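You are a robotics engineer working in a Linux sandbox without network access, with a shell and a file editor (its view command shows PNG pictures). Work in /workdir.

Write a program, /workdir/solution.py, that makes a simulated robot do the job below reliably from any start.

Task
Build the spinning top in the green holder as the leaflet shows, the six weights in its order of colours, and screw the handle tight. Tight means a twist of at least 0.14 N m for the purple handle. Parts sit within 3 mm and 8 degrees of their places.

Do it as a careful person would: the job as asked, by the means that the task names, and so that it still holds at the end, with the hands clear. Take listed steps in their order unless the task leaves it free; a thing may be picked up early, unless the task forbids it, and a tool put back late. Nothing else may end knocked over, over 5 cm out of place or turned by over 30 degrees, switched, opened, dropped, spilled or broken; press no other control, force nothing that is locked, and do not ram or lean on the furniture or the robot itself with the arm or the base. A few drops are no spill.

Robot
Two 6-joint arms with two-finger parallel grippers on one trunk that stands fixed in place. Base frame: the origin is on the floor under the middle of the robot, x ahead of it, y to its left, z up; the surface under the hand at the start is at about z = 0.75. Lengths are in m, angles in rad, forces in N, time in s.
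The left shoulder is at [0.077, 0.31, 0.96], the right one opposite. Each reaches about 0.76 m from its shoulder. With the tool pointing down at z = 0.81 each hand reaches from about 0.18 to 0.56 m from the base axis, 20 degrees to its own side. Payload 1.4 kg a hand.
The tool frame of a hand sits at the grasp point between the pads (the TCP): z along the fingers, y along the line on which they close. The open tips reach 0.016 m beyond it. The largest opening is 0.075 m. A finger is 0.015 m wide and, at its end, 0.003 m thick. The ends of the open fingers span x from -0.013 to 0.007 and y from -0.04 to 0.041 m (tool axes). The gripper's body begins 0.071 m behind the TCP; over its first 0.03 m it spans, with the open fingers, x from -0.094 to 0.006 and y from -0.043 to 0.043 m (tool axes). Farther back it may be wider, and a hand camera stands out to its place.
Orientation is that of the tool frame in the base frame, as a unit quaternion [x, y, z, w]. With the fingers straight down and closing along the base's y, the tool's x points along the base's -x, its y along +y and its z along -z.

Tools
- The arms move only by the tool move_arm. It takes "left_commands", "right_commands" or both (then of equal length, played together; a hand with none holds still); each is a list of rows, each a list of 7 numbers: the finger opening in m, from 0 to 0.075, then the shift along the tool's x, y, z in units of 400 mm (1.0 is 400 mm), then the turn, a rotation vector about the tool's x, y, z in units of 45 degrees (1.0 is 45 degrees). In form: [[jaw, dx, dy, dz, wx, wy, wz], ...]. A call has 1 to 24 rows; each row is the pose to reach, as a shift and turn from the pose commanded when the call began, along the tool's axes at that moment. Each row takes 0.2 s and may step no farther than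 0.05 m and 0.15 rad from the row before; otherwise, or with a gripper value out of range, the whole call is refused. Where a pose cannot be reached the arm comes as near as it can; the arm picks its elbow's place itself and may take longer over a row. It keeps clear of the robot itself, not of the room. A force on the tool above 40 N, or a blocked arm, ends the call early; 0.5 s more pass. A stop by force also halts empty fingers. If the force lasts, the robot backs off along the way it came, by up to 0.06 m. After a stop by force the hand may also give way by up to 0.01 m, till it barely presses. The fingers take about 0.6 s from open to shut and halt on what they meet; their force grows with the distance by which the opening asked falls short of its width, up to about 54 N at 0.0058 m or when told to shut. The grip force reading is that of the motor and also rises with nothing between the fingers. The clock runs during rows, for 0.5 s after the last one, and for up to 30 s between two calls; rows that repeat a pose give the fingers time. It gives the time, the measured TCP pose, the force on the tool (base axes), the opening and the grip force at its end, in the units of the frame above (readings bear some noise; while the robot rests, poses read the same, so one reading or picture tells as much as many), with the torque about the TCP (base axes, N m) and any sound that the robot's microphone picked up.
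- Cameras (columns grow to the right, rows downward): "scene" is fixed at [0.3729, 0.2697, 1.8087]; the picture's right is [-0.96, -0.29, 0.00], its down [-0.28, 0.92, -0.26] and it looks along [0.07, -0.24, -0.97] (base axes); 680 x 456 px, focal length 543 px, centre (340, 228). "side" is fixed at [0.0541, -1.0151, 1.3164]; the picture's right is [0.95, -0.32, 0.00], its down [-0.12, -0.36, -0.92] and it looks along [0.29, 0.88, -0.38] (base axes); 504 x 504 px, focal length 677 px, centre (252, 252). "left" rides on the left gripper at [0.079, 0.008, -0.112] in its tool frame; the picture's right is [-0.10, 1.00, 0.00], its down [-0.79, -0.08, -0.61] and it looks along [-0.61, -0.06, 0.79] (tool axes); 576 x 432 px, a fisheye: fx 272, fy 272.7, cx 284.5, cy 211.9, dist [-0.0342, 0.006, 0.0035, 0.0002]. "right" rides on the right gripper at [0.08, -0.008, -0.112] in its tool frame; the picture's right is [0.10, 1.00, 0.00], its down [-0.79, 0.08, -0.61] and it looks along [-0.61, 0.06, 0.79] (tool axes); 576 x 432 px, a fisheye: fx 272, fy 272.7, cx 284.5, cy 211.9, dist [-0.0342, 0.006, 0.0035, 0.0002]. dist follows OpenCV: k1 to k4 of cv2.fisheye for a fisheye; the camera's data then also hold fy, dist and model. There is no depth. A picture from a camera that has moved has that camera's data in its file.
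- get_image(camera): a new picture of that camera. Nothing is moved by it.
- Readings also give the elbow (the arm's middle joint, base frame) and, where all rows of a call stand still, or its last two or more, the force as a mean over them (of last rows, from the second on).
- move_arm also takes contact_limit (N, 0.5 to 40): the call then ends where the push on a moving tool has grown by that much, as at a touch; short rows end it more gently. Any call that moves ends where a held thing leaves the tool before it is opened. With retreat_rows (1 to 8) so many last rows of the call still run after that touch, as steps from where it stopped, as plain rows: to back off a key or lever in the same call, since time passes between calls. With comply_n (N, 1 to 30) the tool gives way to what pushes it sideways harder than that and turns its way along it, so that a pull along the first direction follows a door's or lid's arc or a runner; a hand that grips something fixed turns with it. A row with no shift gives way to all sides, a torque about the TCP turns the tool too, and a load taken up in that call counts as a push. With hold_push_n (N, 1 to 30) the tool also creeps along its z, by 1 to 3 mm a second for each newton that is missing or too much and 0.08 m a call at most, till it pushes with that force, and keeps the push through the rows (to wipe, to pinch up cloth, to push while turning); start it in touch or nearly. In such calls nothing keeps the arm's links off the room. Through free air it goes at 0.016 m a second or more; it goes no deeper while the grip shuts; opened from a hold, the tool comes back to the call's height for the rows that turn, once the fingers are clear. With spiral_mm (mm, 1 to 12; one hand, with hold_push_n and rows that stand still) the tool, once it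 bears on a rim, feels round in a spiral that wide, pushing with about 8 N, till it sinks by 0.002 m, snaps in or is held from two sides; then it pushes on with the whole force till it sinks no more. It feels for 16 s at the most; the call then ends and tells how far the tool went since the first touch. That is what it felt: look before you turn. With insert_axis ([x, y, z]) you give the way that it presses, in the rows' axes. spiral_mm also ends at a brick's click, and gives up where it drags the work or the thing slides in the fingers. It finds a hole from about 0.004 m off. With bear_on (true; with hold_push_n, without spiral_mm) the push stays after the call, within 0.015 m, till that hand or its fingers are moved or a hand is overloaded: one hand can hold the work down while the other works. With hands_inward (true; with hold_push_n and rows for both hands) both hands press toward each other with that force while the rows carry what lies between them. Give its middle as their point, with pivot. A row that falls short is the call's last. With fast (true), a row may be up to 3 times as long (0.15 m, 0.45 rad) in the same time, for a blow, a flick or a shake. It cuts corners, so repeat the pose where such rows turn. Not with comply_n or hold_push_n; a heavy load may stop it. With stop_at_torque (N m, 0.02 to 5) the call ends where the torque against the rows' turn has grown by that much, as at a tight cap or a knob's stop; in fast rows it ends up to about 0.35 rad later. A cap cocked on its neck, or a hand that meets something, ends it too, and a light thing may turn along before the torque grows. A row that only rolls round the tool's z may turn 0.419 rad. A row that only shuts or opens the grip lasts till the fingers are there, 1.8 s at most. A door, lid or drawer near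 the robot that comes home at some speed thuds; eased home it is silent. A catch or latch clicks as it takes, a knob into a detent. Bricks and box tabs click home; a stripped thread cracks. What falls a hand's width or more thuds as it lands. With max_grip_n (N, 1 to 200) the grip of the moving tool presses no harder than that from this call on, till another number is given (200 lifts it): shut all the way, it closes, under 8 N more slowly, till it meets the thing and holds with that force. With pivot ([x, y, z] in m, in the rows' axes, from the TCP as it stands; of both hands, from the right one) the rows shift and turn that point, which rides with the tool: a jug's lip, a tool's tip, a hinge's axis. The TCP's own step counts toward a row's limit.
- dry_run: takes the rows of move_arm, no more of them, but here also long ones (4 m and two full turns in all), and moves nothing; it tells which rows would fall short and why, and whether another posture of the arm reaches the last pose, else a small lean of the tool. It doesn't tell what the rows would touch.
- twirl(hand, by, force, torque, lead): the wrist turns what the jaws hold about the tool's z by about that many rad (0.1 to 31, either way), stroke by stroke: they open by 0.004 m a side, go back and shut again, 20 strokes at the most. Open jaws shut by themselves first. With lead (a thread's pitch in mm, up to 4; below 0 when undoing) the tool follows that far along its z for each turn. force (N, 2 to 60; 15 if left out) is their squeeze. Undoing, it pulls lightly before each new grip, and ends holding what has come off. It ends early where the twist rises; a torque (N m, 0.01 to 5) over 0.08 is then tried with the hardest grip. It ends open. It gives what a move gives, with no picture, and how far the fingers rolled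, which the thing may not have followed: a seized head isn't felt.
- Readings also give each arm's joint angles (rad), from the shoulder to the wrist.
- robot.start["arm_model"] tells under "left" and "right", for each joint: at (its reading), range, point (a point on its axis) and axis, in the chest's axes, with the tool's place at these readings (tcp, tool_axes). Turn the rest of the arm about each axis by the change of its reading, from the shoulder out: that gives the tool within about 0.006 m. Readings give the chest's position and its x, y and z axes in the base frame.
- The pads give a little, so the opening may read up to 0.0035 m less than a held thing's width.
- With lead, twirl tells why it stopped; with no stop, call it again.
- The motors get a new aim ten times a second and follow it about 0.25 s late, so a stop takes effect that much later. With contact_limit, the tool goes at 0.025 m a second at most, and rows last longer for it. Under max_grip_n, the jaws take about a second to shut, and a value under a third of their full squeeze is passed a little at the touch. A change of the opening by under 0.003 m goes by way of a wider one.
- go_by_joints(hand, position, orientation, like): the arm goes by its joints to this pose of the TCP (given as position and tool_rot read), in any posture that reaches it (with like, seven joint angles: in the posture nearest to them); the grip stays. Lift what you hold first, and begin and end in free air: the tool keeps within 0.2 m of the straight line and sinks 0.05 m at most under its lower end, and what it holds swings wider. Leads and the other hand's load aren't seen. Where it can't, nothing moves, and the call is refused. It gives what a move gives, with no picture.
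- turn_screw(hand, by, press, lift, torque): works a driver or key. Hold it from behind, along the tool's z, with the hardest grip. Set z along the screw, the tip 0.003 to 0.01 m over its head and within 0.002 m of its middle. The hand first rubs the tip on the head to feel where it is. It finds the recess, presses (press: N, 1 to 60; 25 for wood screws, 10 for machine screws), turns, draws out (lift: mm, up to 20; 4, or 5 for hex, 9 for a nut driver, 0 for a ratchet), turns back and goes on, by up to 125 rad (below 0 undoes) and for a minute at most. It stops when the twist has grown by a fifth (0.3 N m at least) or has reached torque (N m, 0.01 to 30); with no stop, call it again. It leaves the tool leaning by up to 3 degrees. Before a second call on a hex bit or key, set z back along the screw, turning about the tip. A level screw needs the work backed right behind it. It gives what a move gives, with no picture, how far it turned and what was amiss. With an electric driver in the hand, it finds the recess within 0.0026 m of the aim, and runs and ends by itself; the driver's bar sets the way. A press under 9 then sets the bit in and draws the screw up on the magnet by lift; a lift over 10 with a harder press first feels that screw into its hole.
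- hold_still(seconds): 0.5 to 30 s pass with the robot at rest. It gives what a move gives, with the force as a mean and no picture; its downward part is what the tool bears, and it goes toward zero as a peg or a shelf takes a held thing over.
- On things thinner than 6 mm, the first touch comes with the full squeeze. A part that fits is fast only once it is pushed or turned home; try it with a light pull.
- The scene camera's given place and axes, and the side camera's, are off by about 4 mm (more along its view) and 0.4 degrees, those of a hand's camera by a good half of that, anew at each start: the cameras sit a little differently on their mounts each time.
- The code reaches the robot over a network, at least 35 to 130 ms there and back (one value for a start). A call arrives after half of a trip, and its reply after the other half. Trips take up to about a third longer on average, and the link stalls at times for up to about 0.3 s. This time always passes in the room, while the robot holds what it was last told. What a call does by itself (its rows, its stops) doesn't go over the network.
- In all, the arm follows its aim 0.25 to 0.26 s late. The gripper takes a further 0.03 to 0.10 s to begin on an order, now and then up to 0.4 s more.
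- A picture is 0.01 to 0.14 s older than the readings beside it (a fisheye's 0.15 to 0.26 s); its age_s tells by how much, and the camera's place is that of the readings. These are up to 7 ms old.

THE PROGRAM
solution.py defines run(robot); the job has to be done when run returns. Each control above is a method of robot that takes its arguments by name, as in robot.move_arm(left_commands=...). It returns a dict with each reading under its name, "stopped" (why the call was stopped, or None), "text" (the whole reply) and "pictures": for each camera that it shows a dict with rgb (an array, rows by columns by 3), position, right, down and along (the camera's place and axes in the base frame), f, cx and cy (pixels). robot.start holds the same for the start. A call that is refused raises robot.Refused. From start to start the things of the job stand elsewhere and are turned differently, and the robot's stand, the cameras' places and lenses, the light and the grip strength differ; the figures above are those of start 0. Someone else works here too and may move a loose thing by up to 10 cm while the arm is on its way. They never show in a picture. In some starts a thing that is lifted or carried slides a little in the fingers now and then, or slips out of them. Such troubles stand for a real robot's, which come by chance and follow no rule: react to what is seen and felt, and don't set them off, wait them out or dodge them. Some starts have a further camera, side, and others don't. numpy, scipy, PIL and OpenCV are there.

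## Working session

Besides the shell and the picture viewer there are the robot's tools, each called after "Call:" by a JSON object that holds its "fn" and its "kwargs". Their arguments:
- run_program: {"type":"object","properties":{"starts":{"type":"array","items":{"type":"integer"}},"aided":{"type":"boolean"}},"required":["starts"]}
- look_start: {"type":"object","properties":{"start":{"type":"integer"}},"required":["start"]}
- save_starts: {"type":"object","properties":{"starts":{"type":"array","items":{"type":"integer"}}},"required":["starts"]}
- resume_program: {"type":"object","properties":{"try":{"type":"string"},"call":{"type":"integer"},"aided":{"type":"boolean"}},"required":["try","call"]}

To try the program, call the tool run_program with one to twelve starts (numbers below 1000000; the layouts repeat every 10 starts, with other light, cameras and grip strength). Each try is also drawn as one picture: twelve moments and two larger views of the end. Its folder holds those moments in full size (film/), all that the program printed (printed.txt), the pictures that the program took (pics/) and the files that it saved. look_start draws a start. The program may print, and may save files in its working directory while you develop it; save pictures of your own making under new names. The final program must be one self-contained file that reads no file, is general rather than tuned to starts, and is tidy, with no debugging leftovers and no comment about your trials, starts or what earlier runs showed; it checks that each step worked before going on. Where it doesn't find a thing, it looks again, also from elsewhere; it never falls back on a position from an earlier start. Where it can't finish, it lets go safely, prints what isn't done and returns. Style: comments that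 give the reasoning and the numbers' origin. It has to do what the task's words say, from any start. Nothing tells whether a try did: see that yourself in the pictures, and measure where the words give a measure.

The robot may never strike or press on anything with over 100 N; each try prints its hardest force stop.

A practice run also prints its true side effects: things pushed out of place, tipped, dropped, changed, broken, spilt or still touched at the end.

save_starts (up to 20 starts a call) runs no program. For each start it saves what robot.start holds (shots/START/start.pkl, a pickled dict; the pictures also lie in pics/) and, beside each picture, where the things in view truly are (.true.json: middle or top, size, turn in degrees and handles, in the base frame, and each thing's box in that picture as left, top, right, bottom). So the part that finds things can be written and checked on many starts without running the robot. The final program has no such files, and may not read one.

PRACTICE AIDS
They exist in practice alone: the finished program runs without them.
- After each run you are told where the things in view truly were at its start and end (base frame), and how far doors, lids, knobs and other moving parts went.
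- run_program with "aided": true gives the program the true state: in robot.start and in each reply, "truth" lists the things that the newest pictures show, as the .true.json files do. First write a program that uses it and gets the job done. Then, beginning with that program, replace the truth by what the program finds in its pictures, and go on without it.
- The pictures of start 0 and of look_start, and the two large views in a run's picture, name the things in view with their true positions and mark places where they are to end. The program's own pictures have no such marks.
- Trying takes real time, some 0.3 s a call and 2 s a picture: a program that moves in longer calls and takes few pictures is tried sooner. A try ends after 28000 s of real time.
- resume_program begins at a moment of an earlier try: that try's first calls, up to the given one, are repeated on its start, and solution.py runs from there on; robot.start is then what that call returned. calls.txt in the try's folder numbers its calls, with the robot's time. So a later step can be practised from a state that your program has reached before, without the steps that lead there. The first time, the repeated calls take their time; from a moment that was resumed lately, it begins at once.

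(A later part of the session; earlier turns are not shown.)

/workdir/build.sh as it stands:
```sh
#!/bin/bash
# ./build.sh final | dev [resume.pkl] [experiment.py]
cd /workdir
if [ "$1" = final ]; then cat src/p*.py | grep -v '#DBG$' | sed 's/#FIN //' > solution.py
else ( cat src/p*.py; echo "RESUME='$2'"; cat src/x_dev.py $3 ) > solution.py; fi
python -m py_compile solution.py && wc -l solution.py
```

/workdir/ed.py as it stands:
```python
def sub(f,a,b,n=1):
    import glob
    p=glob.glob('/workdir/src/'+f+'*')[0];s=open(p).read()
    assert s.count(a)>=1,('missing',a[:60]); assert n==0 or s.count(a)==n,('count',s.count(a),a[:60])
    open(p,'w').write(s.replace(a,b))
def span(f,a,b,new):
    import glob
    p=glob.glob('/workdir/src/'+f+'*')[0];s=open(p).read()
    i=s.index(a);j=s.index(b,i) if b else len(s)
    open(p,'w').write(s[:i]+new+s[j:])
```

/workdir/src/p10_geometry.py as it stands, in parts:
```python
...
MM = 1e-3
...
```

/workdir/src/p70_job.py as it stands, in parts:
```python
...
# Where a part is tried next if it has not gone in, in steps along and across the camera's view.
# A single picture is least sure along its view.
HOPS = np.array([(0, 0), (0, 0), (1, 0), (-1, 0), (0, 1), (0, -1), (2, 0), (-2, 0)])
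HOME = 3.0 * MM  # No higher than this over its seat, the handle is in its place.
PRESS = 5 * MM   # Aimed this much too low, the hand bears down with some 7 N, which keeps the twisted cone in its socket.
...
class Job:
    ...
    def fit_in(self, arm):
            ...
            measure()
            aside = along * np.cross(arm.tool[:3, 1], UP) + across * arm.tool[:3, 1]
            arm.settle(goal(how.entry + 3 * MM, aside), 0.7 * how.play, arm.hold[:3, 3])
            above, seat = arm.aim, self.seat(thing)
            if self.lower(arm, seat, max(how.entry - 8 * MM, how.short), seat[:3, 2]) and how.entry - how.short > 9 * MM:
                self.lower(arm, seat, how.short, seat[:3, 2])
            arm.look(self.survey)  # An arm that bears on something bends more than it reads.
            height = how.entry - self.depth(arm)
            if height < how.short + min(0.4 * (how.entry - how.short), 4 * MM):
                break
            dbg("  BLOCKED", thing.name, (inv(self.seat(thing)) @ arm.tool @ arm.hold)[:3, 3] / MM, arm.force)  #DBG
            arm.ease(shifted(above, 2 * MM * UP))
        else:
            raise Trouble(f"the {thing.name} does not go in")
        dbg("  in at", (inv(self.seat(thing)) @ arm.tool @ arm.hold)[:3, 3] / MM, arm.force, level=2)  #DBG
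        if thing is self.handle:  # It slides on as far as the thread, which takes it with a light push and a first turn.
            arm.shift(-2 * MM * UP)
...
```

View /workdir/v/d.png

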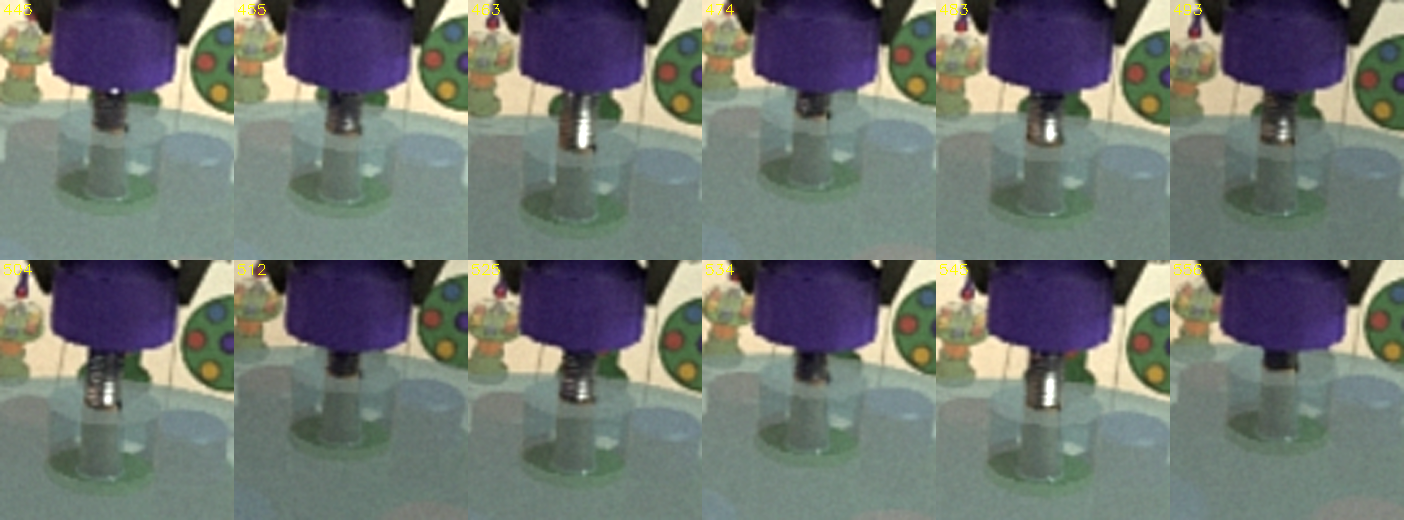

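```bash
cd /workdir && python - <<'E'
import glob,collections
C=collections.Counter()
for f in sorted(glob.glob('runs/02[0-9]_*/full.txt')):
    n=0;name=None
    for l in open(f):
        if 'BLOCKED' in l: n+=1;name=l.split()[3]
        elif 'TROUBLE' in l:
            if n: C[(f[5:8],name,'trouble',n)]+=1
            n=0
        elif 'in at' in l:
            if n: C[(f[5:8],name,'in',n)]+=1
            n=0
print(sorted(C.items()))
E
grep -h "BLOCKED purple" runs/02*/full.txt | cut -c1-90 | head -8
```

```text
[(('021', 'handle', 'in', 1), 2), (('021', 'weight', 'in', 3), 1), (('021', 'weight', 'trouble', 6), 1), (('022', 'weight', 'in', 1), 1), (('022', 'weight', 'in', 3), 2), (('022', 'weight', 'in', 7), 2), (('022', 'weight', 'trouble', 8), 1), (('023', 'handle', 'in', 1), 1), (('023', 'weight', 'in', 1), 2), (('024', 'cover', 'in', 5), 1), (('024', 'cover', 'trouble', 8), 2), (('024', 'handle', 'in', 1), 1), (('024', 'handle', 'in', 3), 2), (('024', 'weight', 'in', 1), 1), (('029', 'weight', 'in', 1), 1)]
456   BLOCKED purple handle [6.1 1.3 14.0] [2.5 2.2 5.4]
370   BLOCKED purple handle [5.7 0.9 13.6] [-2.5 -2.6 3.2]
467   BLOCKED purple handle [5.5 1.4 13.8] [-1.2 -0.3 3.9]
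656   BLOCKED purple handle [0.1 -1.2 11.5] [-3.7 2.2 3.7]
560   BLOCKED purple handle [0.8 -1.6 11.8] [-3.4 2.8 4.8]
573   BLOCKED purple handle [2.3 -1.2 11.5] [-4.7 2.9 5.4]
585   BLOCKED purple handle [2.1 -3.7 12.1] [-0.7 -0.7 1.8]
360   BLOCKED purple handle [2.9 2.3 14.1] [-1.6 -1.3 3.4]
```

```bash
cd /workdir && grep -h "BLOCKED.*weight" runs/02*/full.txt | sed 's/.*weight \[\([^]]*\)\].*/\1/' | awk '{print $3}' | sort -n | tr '\n' ' '; python - <<'E'
from ed import *
sub('p70','''# A single picture is least sure along its view.
HOPS = np.array([(0, 0), (0, 0), (1, 0), (-1, 0), (0, 1), (0, -1), (2, 0), (-2, 0)])
''','''# A single picture is least sure along its view, and blur makes a small part look larger, and so nearer, than it is.
HOPS = np.array([(0, 0), (-0.5, 0), (-1, 0), (-2, 0), (-0.5, 1), (-0.5, -1), (1, 0), (-1.5, 0)])
''')
sub('p70','''min(0.4 * (how.entry - how.short), 4 * MM)''','''min((how.entry - how.short) / 2, 4 * MM)''')
E
```

```text
4.5 5.0 7.3 7.6 7.7 8.0 8.2 8.2 8.3 8.3 8.4 8.5 8.5 8.5 8.5 8.6 8.6 8.6 8.7 8.7 8.7 8.8 8.8 8.9 8.9 9.0 9.1 9.1 9.1 9.1 9.2 9.2 9.2 9.2 9.2 9.4 9.5 9.6 9.7 9.7 10.0 10.0 
```

```bash
cd /workdir && python - <<'E'
from ed import *
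sub('p70','''# A single picture is least sure along its view, and blur makes a small part look larger, and so nearer, than it is.
''','''# A single picture is least sure along its view, where a small load tends to seem 1 mm nearer than it is.
''')
sub('p70','''min((how.entry - how.short) / 2, 4 * MM)''','''np.clip(0.4 * (how.entry - how.short), 3 * MM, 4 * MM)''')
E
./build.sh final; diff solution.py solution_027.py
```

```text
1982 solution.py
1396,1397c1396,1397
< # A single picture is least sure along its view, where a small load tends to seem 1 mm nearer than it is.
< HOPS = np.array([(0, 0), (-0.5, 0), (-1, 0), (-2, 0), (-0.5, 1), (-0.5, -1), (1, 0), (-1.5, 0)])
---
> # A single picture is least sure along its view.
> HOPS = np.array([(0, 0), (0, 0), (1, 0), (-1, 0), (0, 1), (0, -1), (2, 0), (-2, 0)])
1713c1713
<             if height < how.short + np.clip(0.4 * (how.entry - how.short), 3 * MM, 4 * MM):
---
>             if height < how.short + min(0.4 * (how.entry - how.short), 4 * MM):
```

Call:
{"fn": "run_program", "kwargs": {"starts": [15326,270844,99015,506739,38120,774458,4202,931907]}}

```text
start 15326: the program ran to its end; ended at 983 s after 616 calls; force stops 0; side effects: none; picture: runs/030_start15326/film.png
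truly, at the start (base frame, m): orange cone middle [0.269, 0.136, 0.777], turned 51.0 degrees; white ring middle [0.391, 0.34, 0.758], turned 110.0 degrees; green rotor middle [0.595, 0.298, 0.766], turned 148.0 degrees; red weight middle [0.465, -0.078, 0.761], turned -12.0 degrees; yellow weight middle [0.569, 0.03, 0.761], turned 81.0 degrees; blue weight middle [0.525, -0.127, 0.761], turned 49.0 degrees; red weight middle [0.653, -0.026, 0.761], turned -47.0 degrees; yellow weight middle [0.337, 0.199, 0.761], turned 133.0 degrees; blue weight middle [0.51, -0.054, 0.761], turned 166.0 degrees; clear cover middle [0.635, 0.136, 0.758], turned -50.0 degrees; purple handle middle [0.418, 0.017, 0.778], turned 111.0 degrees
truly, at the end (base frame, m): orange cone middle [0.46, 0.106, 0.834], turned 73.0 degrees; white ring middle [0.459, 0.106, 0.847], turned 73.0 degrees; green rotor middle [0.459, 0.107, 0.865], turned 133.0 degrees; red weight middle [0.447, 0.069, 0.87], turned 0.0 degrees; yellow weight middle [0.486, 0.078, 0.87], turned 85.0 degrees; blue weight middle [0.42, 0.099, 0.87], turned 73.0 degrees; red weight middle [0.472, 0.145, 0.87], turned -33.0 degrees; yellow weight middle [0.432, 0.136, 0.87], turned 126.0 degrees; blue weight middle [0.498, 0.116, 0.87], turned -180.0 degrees; clear cover middle [0.459, 0.107, 0.89], turned -56.0 degrees; purple handle middle [0.459, 0.107, 0.927], turned 88.0 degrees; olive crate middle [0.325, 0.651, 0.815], turned -48.0 degrees

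start 270844: the program ran to its end; ended at 957 s after 613 calls; force stops 0; side effects: none; picture: runs/030_start270844/film.png
truly, at the start (base frame, m): orange cone middle [0.336, 0.206, 0.777], turned 6.0 degrees; white ring middle [0.466, 0.166, 0.758], turned -68.0 degrees; green rotor middle [0.624, 0.175, 0.766], turned 38.0 degrees; red weight middle [0.293, -0.075, 0.761], turned 22.0 degrees; yellow weight middle [0.476, -0.182, 0.761], turned -30.0 degrees; blue weight middle [0.629, 0.022, 0.761], turned -95.0 degrees; red weight middle [0.339, -0.115, 0.761], turned 51.0 degrees; yellow weight middle [0.454, -0.056, 0.761], turned -119.0 degrees; blue weight middle [0.429, -0.115, 0.761], turned -37.0 degrees; clear cover middle [0.583, -0.07, 0.758], turned 4.0 degrees; purple handle middle [0.403, -0.018, 0.778], turned 18.0 degrees; brown cone middle [0.6, -0.211, 0.772], turned -10.0 degrees; brown cone middle [0.597, -0.359, 0.772], turned 174.0 degrees
truly, at the end (base frame, m): orange cone middle [0.45, 0.05, 0.834], turned 29.0 degrees; white ring middle [0.45, 0.05, 0.847], turned -91.0 degrees; green rotor middle [0.45, 0.05, 0.865], turned 29.0 degrees; red weight middle [0.486, 0.069, 0.87], turned 71.0 degrees; yellow weight middle [0.452, 0.09, 0.87], turned -41.0 degrees; blue weight middle [0.485, 0.029, 0.87], turned -79.0 degrees; red weight middle [0.416, 0.031, 0.87], turned 59.0 degrees; yellow weight middle [0.45, 0.011, 0.87], turned -174.0 degrees; blue weight middle [0.417, 0.071, 0.87], turned -18.0 degrees; clear cover middle [0.45, 0.05, 0.89], turned 44.0 degrees; purple handle middle [0.45, 0.05, 0.927], turned 3.0 degrees; glue bottle middle [0.57, -0.5, 0.804], turned -80.0 degrees; cone holder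 middle [0.555, -0.61, 0.776], turned -90.0 degrees; brown cone middle [0.597, -0.359, 0.772], turned 174.0 degrees; brown cone middle [0.6, -0.211, 0.772], turned -10.0 degrees

start 99015: the program ran to its end; ended at 950 s after 613 calls; force stops 0; side effects: none; picture: runs/030_start99015/film.png
truly, at the start (base frame, m): orange cone middle [0.336, 0.206, 0.777], turned 6.0 degrees; white ring middle [0.43, -0.051, 0.758], turned -22.0 degrees; green rotor middle [0.562, 0.244, 0.766], turned -119.0 degrees; red weight middle [0.502, -0.158, 0.761], turned 84.0 degrees; yellow weight middle [0.316, -0.154, 0.761], turned -54.0 degrees; blue weight middle [0.335, 0.007, 0.761], turned 8.0 degrees; red weight middle [0.683, -0.078, 0.761], turned 55.0 degrees; yellow weight middle [0.535, 0.121, 0.761], turned 65.0 degrees; blue weight middle [0.349, -0.238, 0.761], turned 154.0 degrees; clear cover middle [0.626, 0.068, 0.758], turned -93.0 degrees; purple handle middle [0.284, 0.076, 0.778], turned 25.0 degrees; brown cone middle [0.6, -0.211, 0.772], turned -10.0 degrees; brown cone middle [0.597, -0.359, 0.772], turned 174.0 degrees
truly, at the end (base frame, m): orange cone middle [0.45, 0.05, 0.834], turned 28.0 degrees; white ring middle [0.45, 0.05, 0.847], turned -32.0 degrees; green rotor middle [0.45, 0.05, 0.865], turned -150.0 degrees; red weight middle [0.485, 0.07, 0.87], turned 84.0 degrees; yellow weight middle [0.45, 0.09, 0.87], turned -25.0 degrees; blue weight middle [0.484, 0.03, 0.87], turned 8.0 degrees; red weight middle [0.416, 0.031, 0.87], turned 91.0 degrees; yellow weight middle [0.45, 0.01, 0.87], turned 51.0 degrees; blue weight middle [0.416, 0.07, 0.87], turned -175.0 degrees; clear cover middle [0.45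, 0.05, 0.89], turned -99.0 degrees; purple handle middle [0.45, 0.05, 0.927], turned 36.0 degrees; glue bottle middle [0.57, -0.5, 0.804], turned -80.0 degrees; cone holder middle [0.555, -0.61, 0.776], turned -90.0 degrees; brown cone middle [0.597, -0.359, 0.772], turned 174.0 degrees

start 506739: the program ran to its end; ended at 914 s after 594 calls; force stops 0; side effects: none; picture: runs/030_start506739/film.png
truly, at the start (base frame, m): orange cone middle [0.269, 0.066, 0.777], turned 51.0 degrees; white ring middle [0.359, -0.128, 0.758], turned -170.0 degrees; green rotor middle [0.399, 0.203, 0.766], turned -107.0 degrees; red weight middle [0.551, -0.099, 0.761], turned 52.0 degrees; yellow weight middle [0.478, -0.11, 0.761], turned -76.0 degrees; blue weight middle [0.539, -0.171, 0.761], turned -135.0 degrees; red weight middle [0.636, -0.08, 0.761], turned -144.0 degrees; yellow weight middle [0.528, 0.287, 0.761], turned 90.0 degrees; blue weight middle [0.58, -0.211, 0.761], turned -159.0 degrees; clear cover middle [0.608, 0.081, 0.758], turned 65.0 degrees; purple handle middle [0.505, 0.133, 0.778], turned -115.0 degrees
truly, at the end (base frame, m): orange cone middle [0.46, 0.036, 0.834], turned 133.0 degrees; white ring middle [0.46, 0.036, 0.847], turned -167.0 degrees; green rotor middle [0.46, 0.036, 0.865], turned -107.0 degrees; red weight middle [0.447, -0.002, 0.87], turned 64.0 degrees; yellow weight middle [0.433, 0.065, 0.87], turned -58.0 degrees; blue weight middle [0.498, 0.045, 0.87], turned -115.0 degrees; red weight middle [0.472, 0.074, 0.87], turned -124.0 degrees; yellow weight middle [0.487, 0.008, 0.87], turned 76.0 degrees; blue weight middle [0.421, 0.027, 0.87], turned -129.0 degrees; clear cover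 middle [0.46, 0.036, 0.89], turned 50.0 degrees; purple handle middle [0.46, 0.035, 0.927], turned -50.0 degrees; olive crate middle [0.325, 0.58, 0.815], turned -48.0 degrees

start 38120: the program ran to its end; ended at 1011 s after 652 calls; force stops 0; side effects: none; picture: runs/030_start38120/film.png
truly, at the start (base frame, m): orange cone middle [0.336, 0.206, 0.777], turned 6.0 degrees; white ring middle [0.459, 0.189, 0.758], turned 34.0 degrees; green rotor middle [0.622, 0.147, 0.766], turned -138.0 degrees; red weight middle [0.402, -0.022, 0.761], turned -84.0 degrees; yellow weight middle [0.414, -0.099, 0.761], turned -86.0 degrees; blue weight middle [0.513, 0.12, 0.761], turned 87.0 degrees; red weight middle [0.422, -0.239, 0.761], turned -169.0 degrees; yellow weight middle [0.297, 0.023, 0.761], turned -41.0 degrees; blue weight middle [0.317, -0.16, 0.761], turned 176.0 degrees; clear cover middle [0.573, -0.059, 0.758], turned -89.0 degrees; purple handle middle [0.354, -0.002, 0.778], turned 58.0 degrees; brown cone middle [0.6, -0.211, 0.772], turned -10.0 degrees; brown cone middle [0.597, -0.359, 0.772], turned 174.0 degrees
truly, at the end (base frame, m): orange cone middle [0.45, 0.05, 0.834], turned 28.0 degrees; white ring middle [0.45, 0.05, 0.847], turned 28.0 degrees; green rotor middle [0.45, 0.05, 0.865], turned -153.0 degrees; red weight middle [0.485, 0.068, 0.87], turned -80.0 degrees; yellow weight middle [0.448, 0.011, 0.87], turned -80.0 degrees; blue weight middle [0.484, 0.028, 0.87], turned 93.0 degrees; red weight middle [0.415, 0.032, 0.87], turned -137.0 degrees; yellow weight middle [0.452, 0.089, 0.87], turned -23.0 degrees; blue weight middle [0.417, 0.072, 0.87], turned -169.0 degrees; clear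 cover middle [0.45, 0.05, 0.89], turned -75.0 degrees; purple handle middle [0.45, 0.051, 0.927], turned 60.0 degrees; glue bottle middle [0.57, -0.5, 0.804], turned -80.0 degrees; cone holder middle [0.555, -0.61, 0.776], turned -90.0 degrees; brown cone middle [0.597, -0.359, 0.772], turned 174.0 degrees; brown cone middle [0.6, -0.211, 0.772], turned -10.0 degrees

start 774458: the program ran to its end; ended at 1054 s after 675 calls; force stops 0; side effects: none; picture: runs/030_start774458/film.png
truly, at the start (base frame, m): orange cone middle [0.233, 0.101, 0.777], turned 51.0 degrees; white ring middle [0.262, 0.253, 0.758], turned 38.0 degrees; green rotor middle [0.506, 0.256, 0.766], turned 128.0 degrees; red weight middle [0.453, -0.036, 0.761], turned 59.0 degrees; yellow weight middle [0.593, -0.113, 0.761], turned 114.0 degrees; blue weight middle [0.505, 0.02, 0.761], turned 87.0 degrees; red weight middle [0.712, 0.132, 0.761], turned -118.0 degrees; yellow weight middle [0.5, -0.108, 0.761], turned 126.0 degrees; blue weight middle [0.535, -0.147, 0.761], turned 153.0 degrees; clear cover middle [0.571, 0.102, 0.758], turned -46.0 degrees; purple handle middle [0.327, 0.001, 0.778], turned -72.0 degrees
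truly, at the end (base frame, m): orange cone middle [0.424, 0.071, 0.834], turned 73.0 degrees; white ring middle [0.424, 0.071, 0.847], turned -47.0 degrees; green rotor middle [0.424, 0.071, 0.865], turned 72.0 degrees; red weight middle [0.385, 0.063, 0.87], turned 10.0 degrees; yellow weight middle [0.412, 0.034, 0.87], turned 135.0 degrees; blue weight middle [0.451, 0.042, 0.87], turned 101.0 degrees; red weight middle [0.464, 0.08, 0.87], turned -111.0 degrees; yellow weight middle [0.436, 0.11, 0.87], turned 132.0 degrees; blue weight middle [0.398, 0.101, 0.87], turned -177.0 degrees; clear cover middle [0.424, 0.071, 0.89], turned -55.0 degrees; purple handle middle [0.424, 0.071, 0.927], turned -50.0 degrees; olive crate middle [0.29, 0.615, 0.815], turned -48.0 degrees; leaflet middle [0.675, 0.393, 0.883], turned -41.0 degrees

start 4202: the program ran to its end; ended at 952 s after 611 calls; force stops 0; side effects: none; picture: runs/030_start4202/film.png
truly, at the start (base frame, m): orange cone middle [0.386, 0.156, 0.777], turned 6.0 degrees; white ring middle [0.489, 0.216, 0.758], turned -67.0 degrees; green rotor middle [0.63, 0.156, 0.766], turned 143.0 degrees; red weight middle [0.385, -0.131, 0.761], turned 7.0 degrees; yellow weight middle [0.464, -0.198, 0.761], turned 13.0 degrees; blue weight middle [0.319, 0.026, 0.761], turned 153.0 degrees; red weight middle [0.417, -0.221, 0.761], turned -106.0 degrees; yellow weight middle [0.577, -0.139, 0.761], turned -82.0 degrees; blue weight middle [0.36, -0.23, 0.761], turned 94.0 degrees; clear cover middle [0.676, -0.035, 0.758], turned -82.0 degrees; purple handle middle [0.56, -0.062, 0.778], turned 119.0 degrees; brown cone middle [0.65, -0.261, 0.772], turned -10.0 degrees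; brown cone middle [0.647, -0.409, 0.772], turned 174.0 degrees; brown cone middle [0.75, -0.261, 0.772], turned -2.0 degrees
truly, at the end (base frame, m): orange cone middle [0.5, 0.0, 0.834], turned 28.0 degrees; white ring middle [0.5, 0.0, 0.847], turned -92.0 degrees; green rotor middle [0.5, 0.0, 0.865], turned 148.0 degrees; red weight middle [0.499, -0.039, 0.87], turned 7.0 degrees; yellow weight middle [0.467, 0.021, 0.87], turned 37.0 degrees; blue weight middle [0.536, 0.019, 0.87], turned 147.0 degrees; red weight middle [0.502, 0.04, 0.87], turned -101.0 degrees; yellow weight middle [0.534, -0.02, 0.87], turned -51.0 degrees; blue weight middle [0.465, -0.018, 0.87], turned 112.0 degrees; clear cover middle [0.5, 0.0, 0.89], turned -74.0 degrees; purple handle middle [0.5, 0.0, 0.927], turned 109.0 degrees; glue bottle middle [0.62, -0.55, 0.804], turned -80.0 degrees; brown cone middle [0.647, -0.409, 0.772], turned 174.0 degrees; cone holder middle [0.605, -0.66, 0.776], turned -90.0 degrees

start 931907: the program ran to its end; ended at 940 s after 624 calls; force stops 0; side effects: none; picture: runs/030_start931907/film.png
truly, at the start (base frame, m): orange cone middle [0.336, 0.206, 0.777], turned 6.0 degrees; white ring middle [0.446, 0.249, 0.758], turned 4.0 degrees; green rotor middle [0.62, 0.109, 0.766], turned -59.0 degrees; red weight middle [0.4, -0.108, 0.761], turned 3.0 degrees; yellow weight middle [0.466, -0.08, 0.761], turned -84.0 degrees; blue weight middle [0.437, -0.194, 0.761], turned -161.0 degrees; red weight middle [0.42, -0.242, 0.761], turned 84.0 degrees; yellow weight middle [0.354, 0.065, 0.761], turned -145.0 degrees; blue weight middle [0.351, -0.145, 0.761], turned 10.0 degrees; clear cover middle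 [0.58, -0.045, 0.758], turned -11.0 degrees; purple handle middle [0.505, 0.163, 0.778], turned -127.0 degrees; brown cone middle [0.6, -0.211, 0.772], turned -10.0 degrees; brown cone middle [0.597, -0.359, 0.772], turned 174.0 degrees
truly, at the end (base frame, m): orange cone middle [0.45, 0.05, 0.834], turned 29.0 degrees; white ring middle [0.45, 0.05, 0.847], turned -31.0 degrees; green rotor middle [0.45, 0.05, 0.865], turned -92.0 degrees; red weight middle [0.415, 0.03, 0.87], turned 14.0 degrees; yellow weight middle [0.448, 0.01, 0.87], turned -76.0 degrees; blue weight middle [0.416, 0.071, 0.87], turned -132.0 degrees; red weight middle [0.485, 0.068, 0.87], turned 106.0 degrees; yellow weight middle [0.452, 0.089, 0.87], turned -162.0 degrees; blue weight middle [0.483, 0.028, 0.87], turned 50.0 degrees; clear cover middle [0.45, 0.05, 0.89], turned 2.0 degrees; purple handle middle [0.45, 0.05, 0.927], turned -142.0 degrees; glue bottle middle [0.57, -0.5, 0.804], turned -80.0 degrees; cone holder middle [0.555, -0.61, 0.776], turned -90.0 degrees; brown cone middle [0.597, -0.359, 0.772], turned 174.0 degrees; brown cone middle [0.6, -0.211, 0.772], turned -10.0 degrees
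```

```bash
cd /workdir && cp solution.py solution_030.py
```

```text
(no output)
```

Call:
{"fn": "run_program", "kwargs": {"starts": [62841,183593,720066,45594,399985,867310,9458,254777]}}

```text
start 62841: the program ran to its end; ended at 928 s after 614 calls; force stops 0; side effects: none; picture: runs/031_start62841/film.png
truly, at the start (base frame, m): orange cone middle [0.336, 0.106, 0.777], turned 6.0 degrees; white ring middle [0.467, 0.073, 0.758], turned 66.0 degrees; green rotor middle [0.597, 0.154, 0.766], turned 75.0 degrees; red weight middle [0.42, -0.156, 0.761], turned 106.0 degrees; yellow weight middle [0.568, -0.176, 0.761], turned 71.0 degrees; blue weight middle [0.436, -0.313, 0.761], turned -129.0 degrees; red weight middle [0.462, -0.209, 0.761], turned -166.0 degrees; yellow weight middle [0.56, -0.012, 0.761], turned -71.0 degrees; blue weight middle [0.411, -0.215, 0.761], turned 85.0 degrees; clear cover middle [0.665, -0.059, 0.758], turned 107.0 degrees; purple handle middle [0.362, -0.151, 0.778], turned -11.0 degrees; glue bottle middle [0.57, -0.6, 0.804], turned -80.0 degrees; brown cone middle [0.597, -0.459, 0.772], turned 174.0 degrees; brown cone middle [0.6, -0.311, 0.772], turned -10.0 degrees; cone holder middle [0.555, -0.71, 0.776], turned -90.0 degrees
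truly, at the end (base frame, m): orange cone middle [0.45, -0.05, 0.834], turned 28.0 degrees; white ring middle [0.45, -0.05, 0.847], turned 28.0 degrees; green rotor middle [0.45, -0.05, 0.865], turned 27.0 degrees; red weight middle [0.486, -0.032, 0.87], turned 73.0 degrees; yellow weight middle [0.453, -0.01, 0.87], turned 111.0 degrees; blue weight middle [0.417, -0.029, 0.87], turned -91.0 degrees; red weight middle [0.415, -0.068, 0.87], turned -150.0 degrees; yellow weight middle [0.448, -0.09, 0.87], turned -43.0 degrees; blue weight middle [0.484, -0.072, 0.87], turned 76.0 degrees; clear cover middle [0.45, -0.05, 0.89], turned 114.0 degrees; purple handle middle [0.45, -0.05, 0.927], turned -31.0 degrees; brown cone middle [0.597, -0.459, 0.772], turned 174.0 degrees; glue bottle middle [0.57, -0.6, 0.804], turned -80.0 degrees; brown cone middle [0.6, -0.311, 0.772], turned -10.0 degrees; cone holder middle [0.555, -0.71, 0.776], turned -90.0 degrees

start 183593: the program ran to its end; ended at 918 s after 612 calls; force stops 0; side effects: none; picture: runs/031_start183593/film.png
truly, at the start (base frame, m): orange cone middle [0.233, 0.101, 0.777], turned 51.0 degrees; white ring middle [0.387, -0.065, 0.758], turned 22.0 degrees; green rotor middle [0.514, 0.285, 0.766], turned 21.0 degrees; red weight middle [0.547, -0.08, 0.761], turned -101.0 degrees; yellow weight middle [0.579, -0.152, 0.761], turned 122.0 degrees; blue weight middle [0.441, 0.201, 0.761], turned -59.0 degrees; red weight middle [0.661, -0.156, 0.761], turned 127.0 degrees; yellow weight middle [0.505, -0.048, 0.761], turned -52.0 degrees; blue weight middle [0.533, 0.011, 0.761], turned -146.0 degrees; clear cover middle [0.603, 0.123, 0.758], turned -27.0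 degrees; purple handle middle [0.315, 0.204, 0.778], turned 30.0 degrees
truly, at the end (base frame, m): orange cone middle [0.424, 0.071, 0.834], turned 73.0 degrees; white ring middle [0.424, 0.071, 0.847], turned 13.0 degrees; green rotor middle [0.424, 0.072, 0.865], turned 13.0 degrees; red weight middle [0.412, 0.034, 0.87], turned -84.0 degrees; yellow weight middle [0.398, 0.101, 0.87], turned 155.0 degrees; blue weight middle [0.384, 0.063, 0.87], turned -84.0 degrees; red weight middle [0.436, 0.11, 0.87], turned 161.0 degrees; yellow weight middle [0.451, 0.043, 0.87], turned -24.0 degrees; blue weight middle [0.463, 0.081, 0.87], turned -155.0 degrees; clear cover middle [0.424, 0.072, 0.89], turned -45.0 degrees; purple handle middle [0.424, 0.071, 0.927], turned 16.0 degrees; olive crate middle [0.29, 0.615, 0.815], turned -48.0 degrees; leaflet middle [0.702, 0.401, 0.883], turned -46.0 degrees

start 720066: the program ran to its end; ended at 987 s after 660 calls; force stops 0; side effects: none; picture: runs/031_start720066/film.png
truly, at the start (base frame, m): orange cone middle [0.269, 0.136, 0.777], turned 51.0 degrees; white ring middle [0.391, 0.34, 0.758], turned 110.0 degrees; green rotor middle [0.595, 0.298, 0.766], turned 148.0 degrees; red weight middle [0.464, -0.078, 0.761], turned -12.0 degrees; yellow weight middle [0.569, 0.03, 0.761], turned 81.0 degrees; blue weight middle [0.525, -0.127, 0.761], turned 49.0 degrees; red weight middle [0.653, -0.027, 0.761], turned -47.0 degrees; yellow weight middle [0.337, 0.199, 0.761], turned 133.0 degrees; blue weight middle [0.51, -0.054, 0.761], turned 166.0 degrees; clear cover middle [0.636, 0.136, 0.758], turned -50.0 degrees; purple handle middle [0.418, 0.017, 0.778], turned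 111.0 degrees
truly, at the end (base frame, m): orange cone middle [0.46, 0.106, 0.834], turned 73.0 degrees; white ring middle [0.46, 0.106, 0.847], turned 73.0 degrees; green rotor middle [0.459, 0.106, 0.865], turned 134.0 degrees; red weight middle [0.448, 0.068, 0.87], turned 1.0 degrees; yellow weight middle [0.487, 0.078, 0.87], turned 87.0 degrees; blue weight middle [0.421, 0.097, 0.87], turned 72.0 degrees; red weight middle [0.47, 0.145, 0.87], turned -28.0 degrees; yellow weight middle [0.432, 0.135, 0.87], turned 126.0 degrees; blue weight middle [0.498, 0.116, 0.87], turned -158.0 degrees; clear cover middle [0.459, 0.106, 0.89], turned -56.0 degrees; purple handle middle [0.459, 0.106, 0.927], turned 88.0 degrees; olive crate middle [0.325, 0.651, 0.815], turned -48.0 degrees

start 45594: the program ran to its end; ended at 945 s after 628 calls; force stops 0; side effects: none; picture: runs/031_start45594/film.png
truly, at the start (base frame, m): orange cone middle [0.336, 0.206, 0.777], turned 6.0 degrees; white ring middle [0.466, 0.166, 0.758], turned -68.0 degrees; green rotor middle [0.624, 0.175, 0.766], turned 38.0 degrees; red weight middle [0.293, -0.075, 0.761], turned 22.0 degrees; yellow weight middle [0.476, -0.182, 0.761], turned -30.0 degrees; blue weight middle [0.629, 0.022, 0.761], turned -95.0 degrees; red weight middle [0.339, -0.115, 0.761], turned 51.0 degrees; yellow weight middle [0.454, -0.056, 0.761], turned -119.0 degrees; blue weight middle [0.429, -0.115, 0.761], turned -37.0 degrees; clear cover middle [0.583, -0.07, 0.758], turned 4.0 degrees; purple handle middle [0.403, -0.018, 0.778], turned 18.0 degrees; brown cone middle [0.6, -0.211, 0.772], turned -10.0 degrees; brown cone middle [0.597, -0.359, 0.772], turned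 174.0 degrees
truly, at the end (base frame, m): orange cone middle [0.45, 0.05, 0.834], turned 29.0 degrees; white ring middle [0.45, 0.05, 0.847], turned -91.0 degrees; green rotor middle [0.45, 0.05, 0.865], turned 28.0 degrees; red weight middle [0.484, 0.069, 0.87], turned 70.0 degrees; yellow weight middle [0.452, 0.09, 0.87], turned -43.0 degrees; blue weight middle [0.483, 0.028, 0.87], turned -91.0 degrees; red weight middle [0.415, 0.032, 0.87], turned 58.0 degrees; yellow weight middle [0.448, 0.011, 0.87], turned -176.0 degrees; blue weight middle [0.417, 0.072, 0.87], turned -20.0 degrees; clear cover middle [0.45, 0.05, 0.89], turned 43.0 degrees; purple handle middle [0.45, 0.05, 0.927], turned 2.0 degrees; glue bottle middle [0.57, -0.5, 0.804], turned -80.0 degrees; cone holder middle [0.555, -0.61, 0.776], turned -90.0 degrees; brown cone middle [0.597, -0.359, 0.772], turned 174.0 degrees; brown cone middle [0.6, -0.211, 0.772], turned -10.0 degrees

start 399985: the program ran to its end; ended at 982 s after 617 calls; force stops 0; side effects: none; picture: runs/031_start399985/film.png
truly, at the start (base frame, m): orange cone middle [0.336, 0.206, 0.777], turned 6.0 degrees; white ring middle [0.43, -0.051, 0.758], turned -22.0 degrees; green rotor middle [0.562, 0.244, 0.766], turned -119.0 degrees; red weight middle [0.502, -0.158, 0.761], turned 84.0 degrees; yellow weight middle [0.316, -0.154, 0.761], turned -54.0 degrees; blue weight middle [0.335, 0.007, 0.761], turned 8.0 degrees; red weight middle [0.683, -0.078, 0.761], turned 55.0 degrees; yellow weight middle [0.535, 0.121, 0.761], turned 65.0 degrees; blue weight middle [0.349, -0.238, 0.761], turned 154.0 degrees; clear cover middle [0.626, 0.068, 0.758], turned -93.0 degrees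; purple handle middle [0.284, 0.076, 0.778], turned 25.0 degrees; brown cone middle [0.6, -0.211, 0.772], turned -10.0 degrees; brown cone middle [0.597, -0.359, 0.772], turned 174.0 degrees
truly, at the end (base frame, m): orange cone middle [0.45, 0.05, 0.834], turned 28.0 degrees; white ring middle [0.45, 0.05, 0.847], turned -32.0 degrees; green rotor middle [0.45, 0.05, 0.865], turned -151.0 degrees; red weight middle [0.416, 0.031, 0.87], turned 106.0 degrees; yellow weight middle [0.451, 0.09, 0.87], turned -25.0 degrees; blue weight middle [0.484, 0.03, 0.87], turned 23.0 degrees; red weight middle [0.485, 0.07, 0.87], turned 68.0 degrees; yellow weight middle [0.449, 0.01, 0.87], turned 51.0 degrees; blue weight middle [0.416, 0.07, 0.87], turned -174.0 degrees; clear cover middle [0.45, 0.05, 0.89], turned -99.0 degrees; purple handle middle [0.45, 0.051, 0.927], turned 36.0 degrees; glue bottle middle [0.57, -0.5, 0.804], turned -80.0 degrees; cone holder middle [0.555, -0.61, 0.776], turned -90.0 degrees; brown cone middle [0.597, -0.359, 0.772], turned 174.0 degrees

start 867310: the program ran to its end; ended at 957 s after 661 calls; force stops 0; side effects: none; picture: runs/031_start867310/film.png
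truly, at the start (base frame, m): orange cone middle [0.336, 0.206, 0.777], turned 6.0 degrees; white ring middle [0.459, 0.189, 0.758], turned 34.0 degrees; green rotor middle [0.622, 0.147, 0.766], turned -138.0 degrees; red weight middle [0.402, -0.022, 0.761], turned -84.0 degrees; yellow weight middle [0.414, -0.099, 0.761], turned -86.0 degrees; blue weight middle [0.513, 0.12, 0.761], turned 87.0 degrees; red weight middle [0.422, -0.239, 0.761], turned -169.0 degrees; yellow weight middle [0.297, 0.023, 0.761], turned -41.0 degrees; blue weight middle [0.317, -0.16, 0.761], turned 176.0 degrees; clear cover middle [0.573, -0.059, 0.758], turned -89.0 degrees; purple handle middle [0.354, -0.002, 0.778], turned 58.0 degrees; brown cone middle [0.6, -0.211, 0.772], turned -10.0 degrees; brown cone middle [0.597, -0.359, 0.772], turned 174.0 degrees; brown cone middle [0.7, -0.211, 0.772], turned -2.0 degrees
truly, at the end (base frame, m): orange cone middle [0.45, 0.05, 0.834], turned 29.0 degrees; white ring middle [0.45, 0.05, 0.847], turned 29.0 degrees; green rotor middle [0.45, 0.05, 0.865], turned -152.0 degrees; red weight middle [0.485, 0.068, 0.87], turned -50.0 degrees; yellow weight middle [0.448, 0.01, 0.87], turned -80.0 degrees; blue weight middle [0.484, 0.028, 0.87], turned 53.0 degrees; red weight middle [0.415, 0.031, 0.87], turned -138.0 degrees; yellow weight middle [0.451, 0.089, 0.87], turned -22.0 degrees; blue weight middle [0.417, 0.071, 0.87], turned -168.0 degrees; clear cover middle [0.449, 0.05, 0.89], turned -75.0 degrees; purple handle middle [0.45, 0.05, 0.927], turned 62.0 degrees; glue bottle middle [0.57, -0.5, 0.804], turned -80.0 degrees; cone holder middle [0.555, -0.61, 0.776], turned -90.0 degrees; brown cone middle [0.597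, -0.359, 0.772], turned 174.0 degrees; brown cone middle [0.6, -0.211, 0.772], turned -10.0 degrees

start 9458: the program ran to its end; ended at 999 s after 675 calls; force stops 0; side effects: none; picture: runs/031_start9458/film.png
truly, at the start (base frame, m): orange cone middle [0.233, 0.101, 0.777], turned 51.0 degrees; white ring middle [0.262, 0.253, 0.758], turned 38.0 degrees; green rotor middle [0.506, 0.256, 0.766], turned 128.0 degrees; red weight middle [0.453, -0.036, 0.761], turned 59.0 degrees; yellow weight middle [0.593, -0.113, 0.761], turned 114.0 degrees; blue weight middle [0.505, 0.02, 0.761], turned 87.0 degrees; red weight middle [0.712, 0.132, 0.761], turned -118.0 degrees; yellow weight middle [0.5, -0.108, 0.761], turned 126.0 degrees; blue weight middle [0.535, -0.147, 0.761], turned 154.0 degrees; clear cover middle [0.571, 0.102, 0.758], turned -46.0 degrees; purple handle middle [0.327, 0.001, 0.778], turned -72.0 degrees
truly, at the end (base frame, m): orange cone middle [0.424, 0.071, 0.834], turned 73.0 degrees; white ring middle [0.424, 0.071, 0.847], turned 13.0 degrees; green rotor middle [0.425, 0.071, 0.865], turned 72.0 degrees; red weight middle [0.386, 0.063, 0.87], turned 10.0 degrees; yellow weight middle [0.412, 0.034, 0.87], turned 135.0 degrees; blue weight middle [0.452, 0.042, 0.87], turned 103.0 degrees; red weight middle [0.464, 0.079, 0.87], turned -109.0 degrees; yellow weight middle [0.438, 0.109, 0.87], turned 134.0 degrees; blue weight middle [0.398, 0.102, 0.87], turned -177.0 degrees; clear cover middle [0.424, 0.072, 0.89], turned -52.0 degrees; purple handle middle [0.425, 0.071, 0.927], turned -49.0 degrees; olive crate middle [0.29, 0.615, 0.815], turned -48.0 degrees; leaflet middle [0.675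, 0.393, 0.883], turned -41.0 degrees

start 254777: the program ran to its end; ended at 930 s after 624 calls; force stops 0; side effects: none; picture: runs/031_start254777/film.png
truly, at the start (base frame, m): orange cone middle [0.336, 0.206, 0.777], turned 6.0 degrees; white ring middle [0.446, 0.249, 0.758], turned 4.0 degrees; green rotor middle [0.62, 0.109, 0.766], turned -59.0 degrees; red weight middle [0.4, -0.108, 0.761], turned 3.0 degrees; yellow weight middle [0.466, -0.08, 0.761], turned -84.0 degrees; blue weight middle [0.437, -0.194, 0.761], turned -161.0 degrees; red weight middle [0.42, -0.242, 0.761], turned 84.0 degrees; yellow weight middle [0.354, 0.065, 0.761], turned -145.0 degrees; blue weight middle [0.351, -0.145, 0.761], turned 10.0 degrees; clear cover middle [0.58, -0.045, 0.758], turned -11.0 degrees; purple handle middle [0.505, 0.163, 0.778], turned -127.0 degrees; brown cone middle [0.6, -0.211, 0.772], turned -10.0 degrees; brown cone middle [0.597, -0.359, 0.772], turned 174.0 degrees; brown cone middle [0.7, -0.211, 0.772], turned -2.0 degrees
truly, at the end (base frame, m): orange cone middle [0.45, 0.05, 0.834], turned 28.0 degrees; white ring middle [0.45, 0.05, 0.847], turned -32.0 degrees; green rotor middle [0.45, 0.05, 0.865], turned -92.0 degrees; red weight middle [0.415, 0.03, 0.87], turned 15.0 degrees; yellow weight middle [0.449, 0.01, 0.87], turned -75.0 degrees; blue weight middle [0.416, 0.07, 0.87], turned -132.0 degrees; red weight middle [0.485, 0.069, 0.87], turned 115.0 degrees; yellow weight middle [0.452, 0.09, 0.87], turned -162.0 degrees; blue weight middle [0.484, 0.029, 0.87], turned 12.0 degrees; clear cover middle [0.45, 0.05, 0.89], turned 3.0 degrees; purple handle middle [0.45, 0.051,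 0.927], turned -143.0 degrees; glue bottle middle [0.57, -0.5, 0.804], turned -80.0 degrees; cone holder middle [0.555, -0.61, 0.776], turned -90.0 degrees; brown cone middle [0.597, -0.359, 0.772], turned 174.0 degrees; brown cone middle [0.6, -0.211, 0.772], turned -10.0 degrees
```

```bash
cd /workdir; for d in runs/030_* runs/031_*; do cmp -s solution.py $d/solution.py && echo -n "same/"; echo -n "$(ls $d/pics | grep -c scene.png)/$(wc -c < $d/printed.txt) "; done; echo; grep -c -i "dbg\|#FIN\|truth\|open(\|pickle" solution.py; python - <<'E'
import cv2,glob,numpy as np
ims=[]
for d in sorted(glob.glob('/workdir/runs/03[01]_*')):
    F=sorted(glob.glob(d+'/pics/*.png'),key=lambda f:int(f.split('/')[-1].split('_')[0]))
    a=cv2.rotate(cv2.imread(F[-1]),cv2.ROTATE_180)[250:432,220:380]
    a=np.clip(a*(230/np.percentile(a,97)),0,255).astype(np.uint8)
    cv2.putText(a,d.split('start')[-1],(2,12),0,0.42,(0,0,255),1);ims.append(a)
cv2.imwrite('/workdir/v/e.png',np.vstack([np.hstack(ims[:8]),np.hstack(ims[8:])]))
E
```

```text
same/2/0 same/2/0 same/2/0 same/2/0 same/2/0 same/2/0 same/2/0 same/2/0 same/2/0 same/2/0 same/2/0 same/2/0 same/2/0 same/2/0 same/2/0 same/2/0 
0
```

View /workdir/v/e.png

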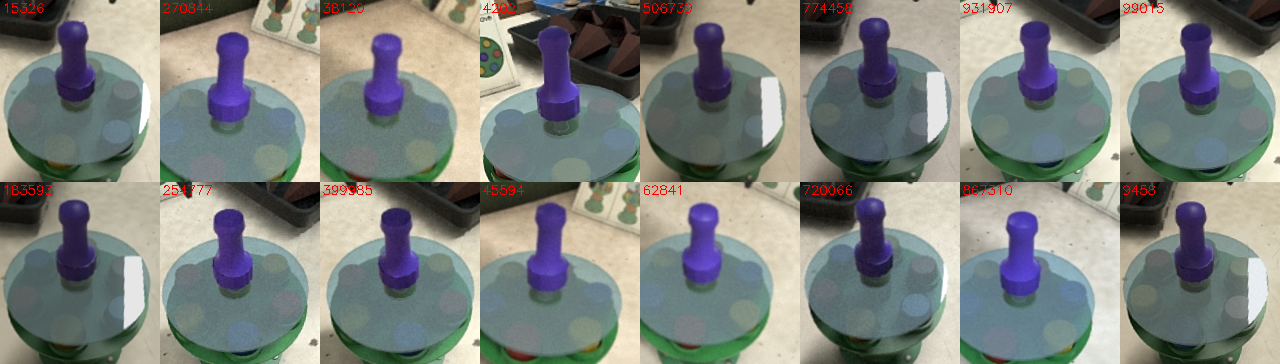

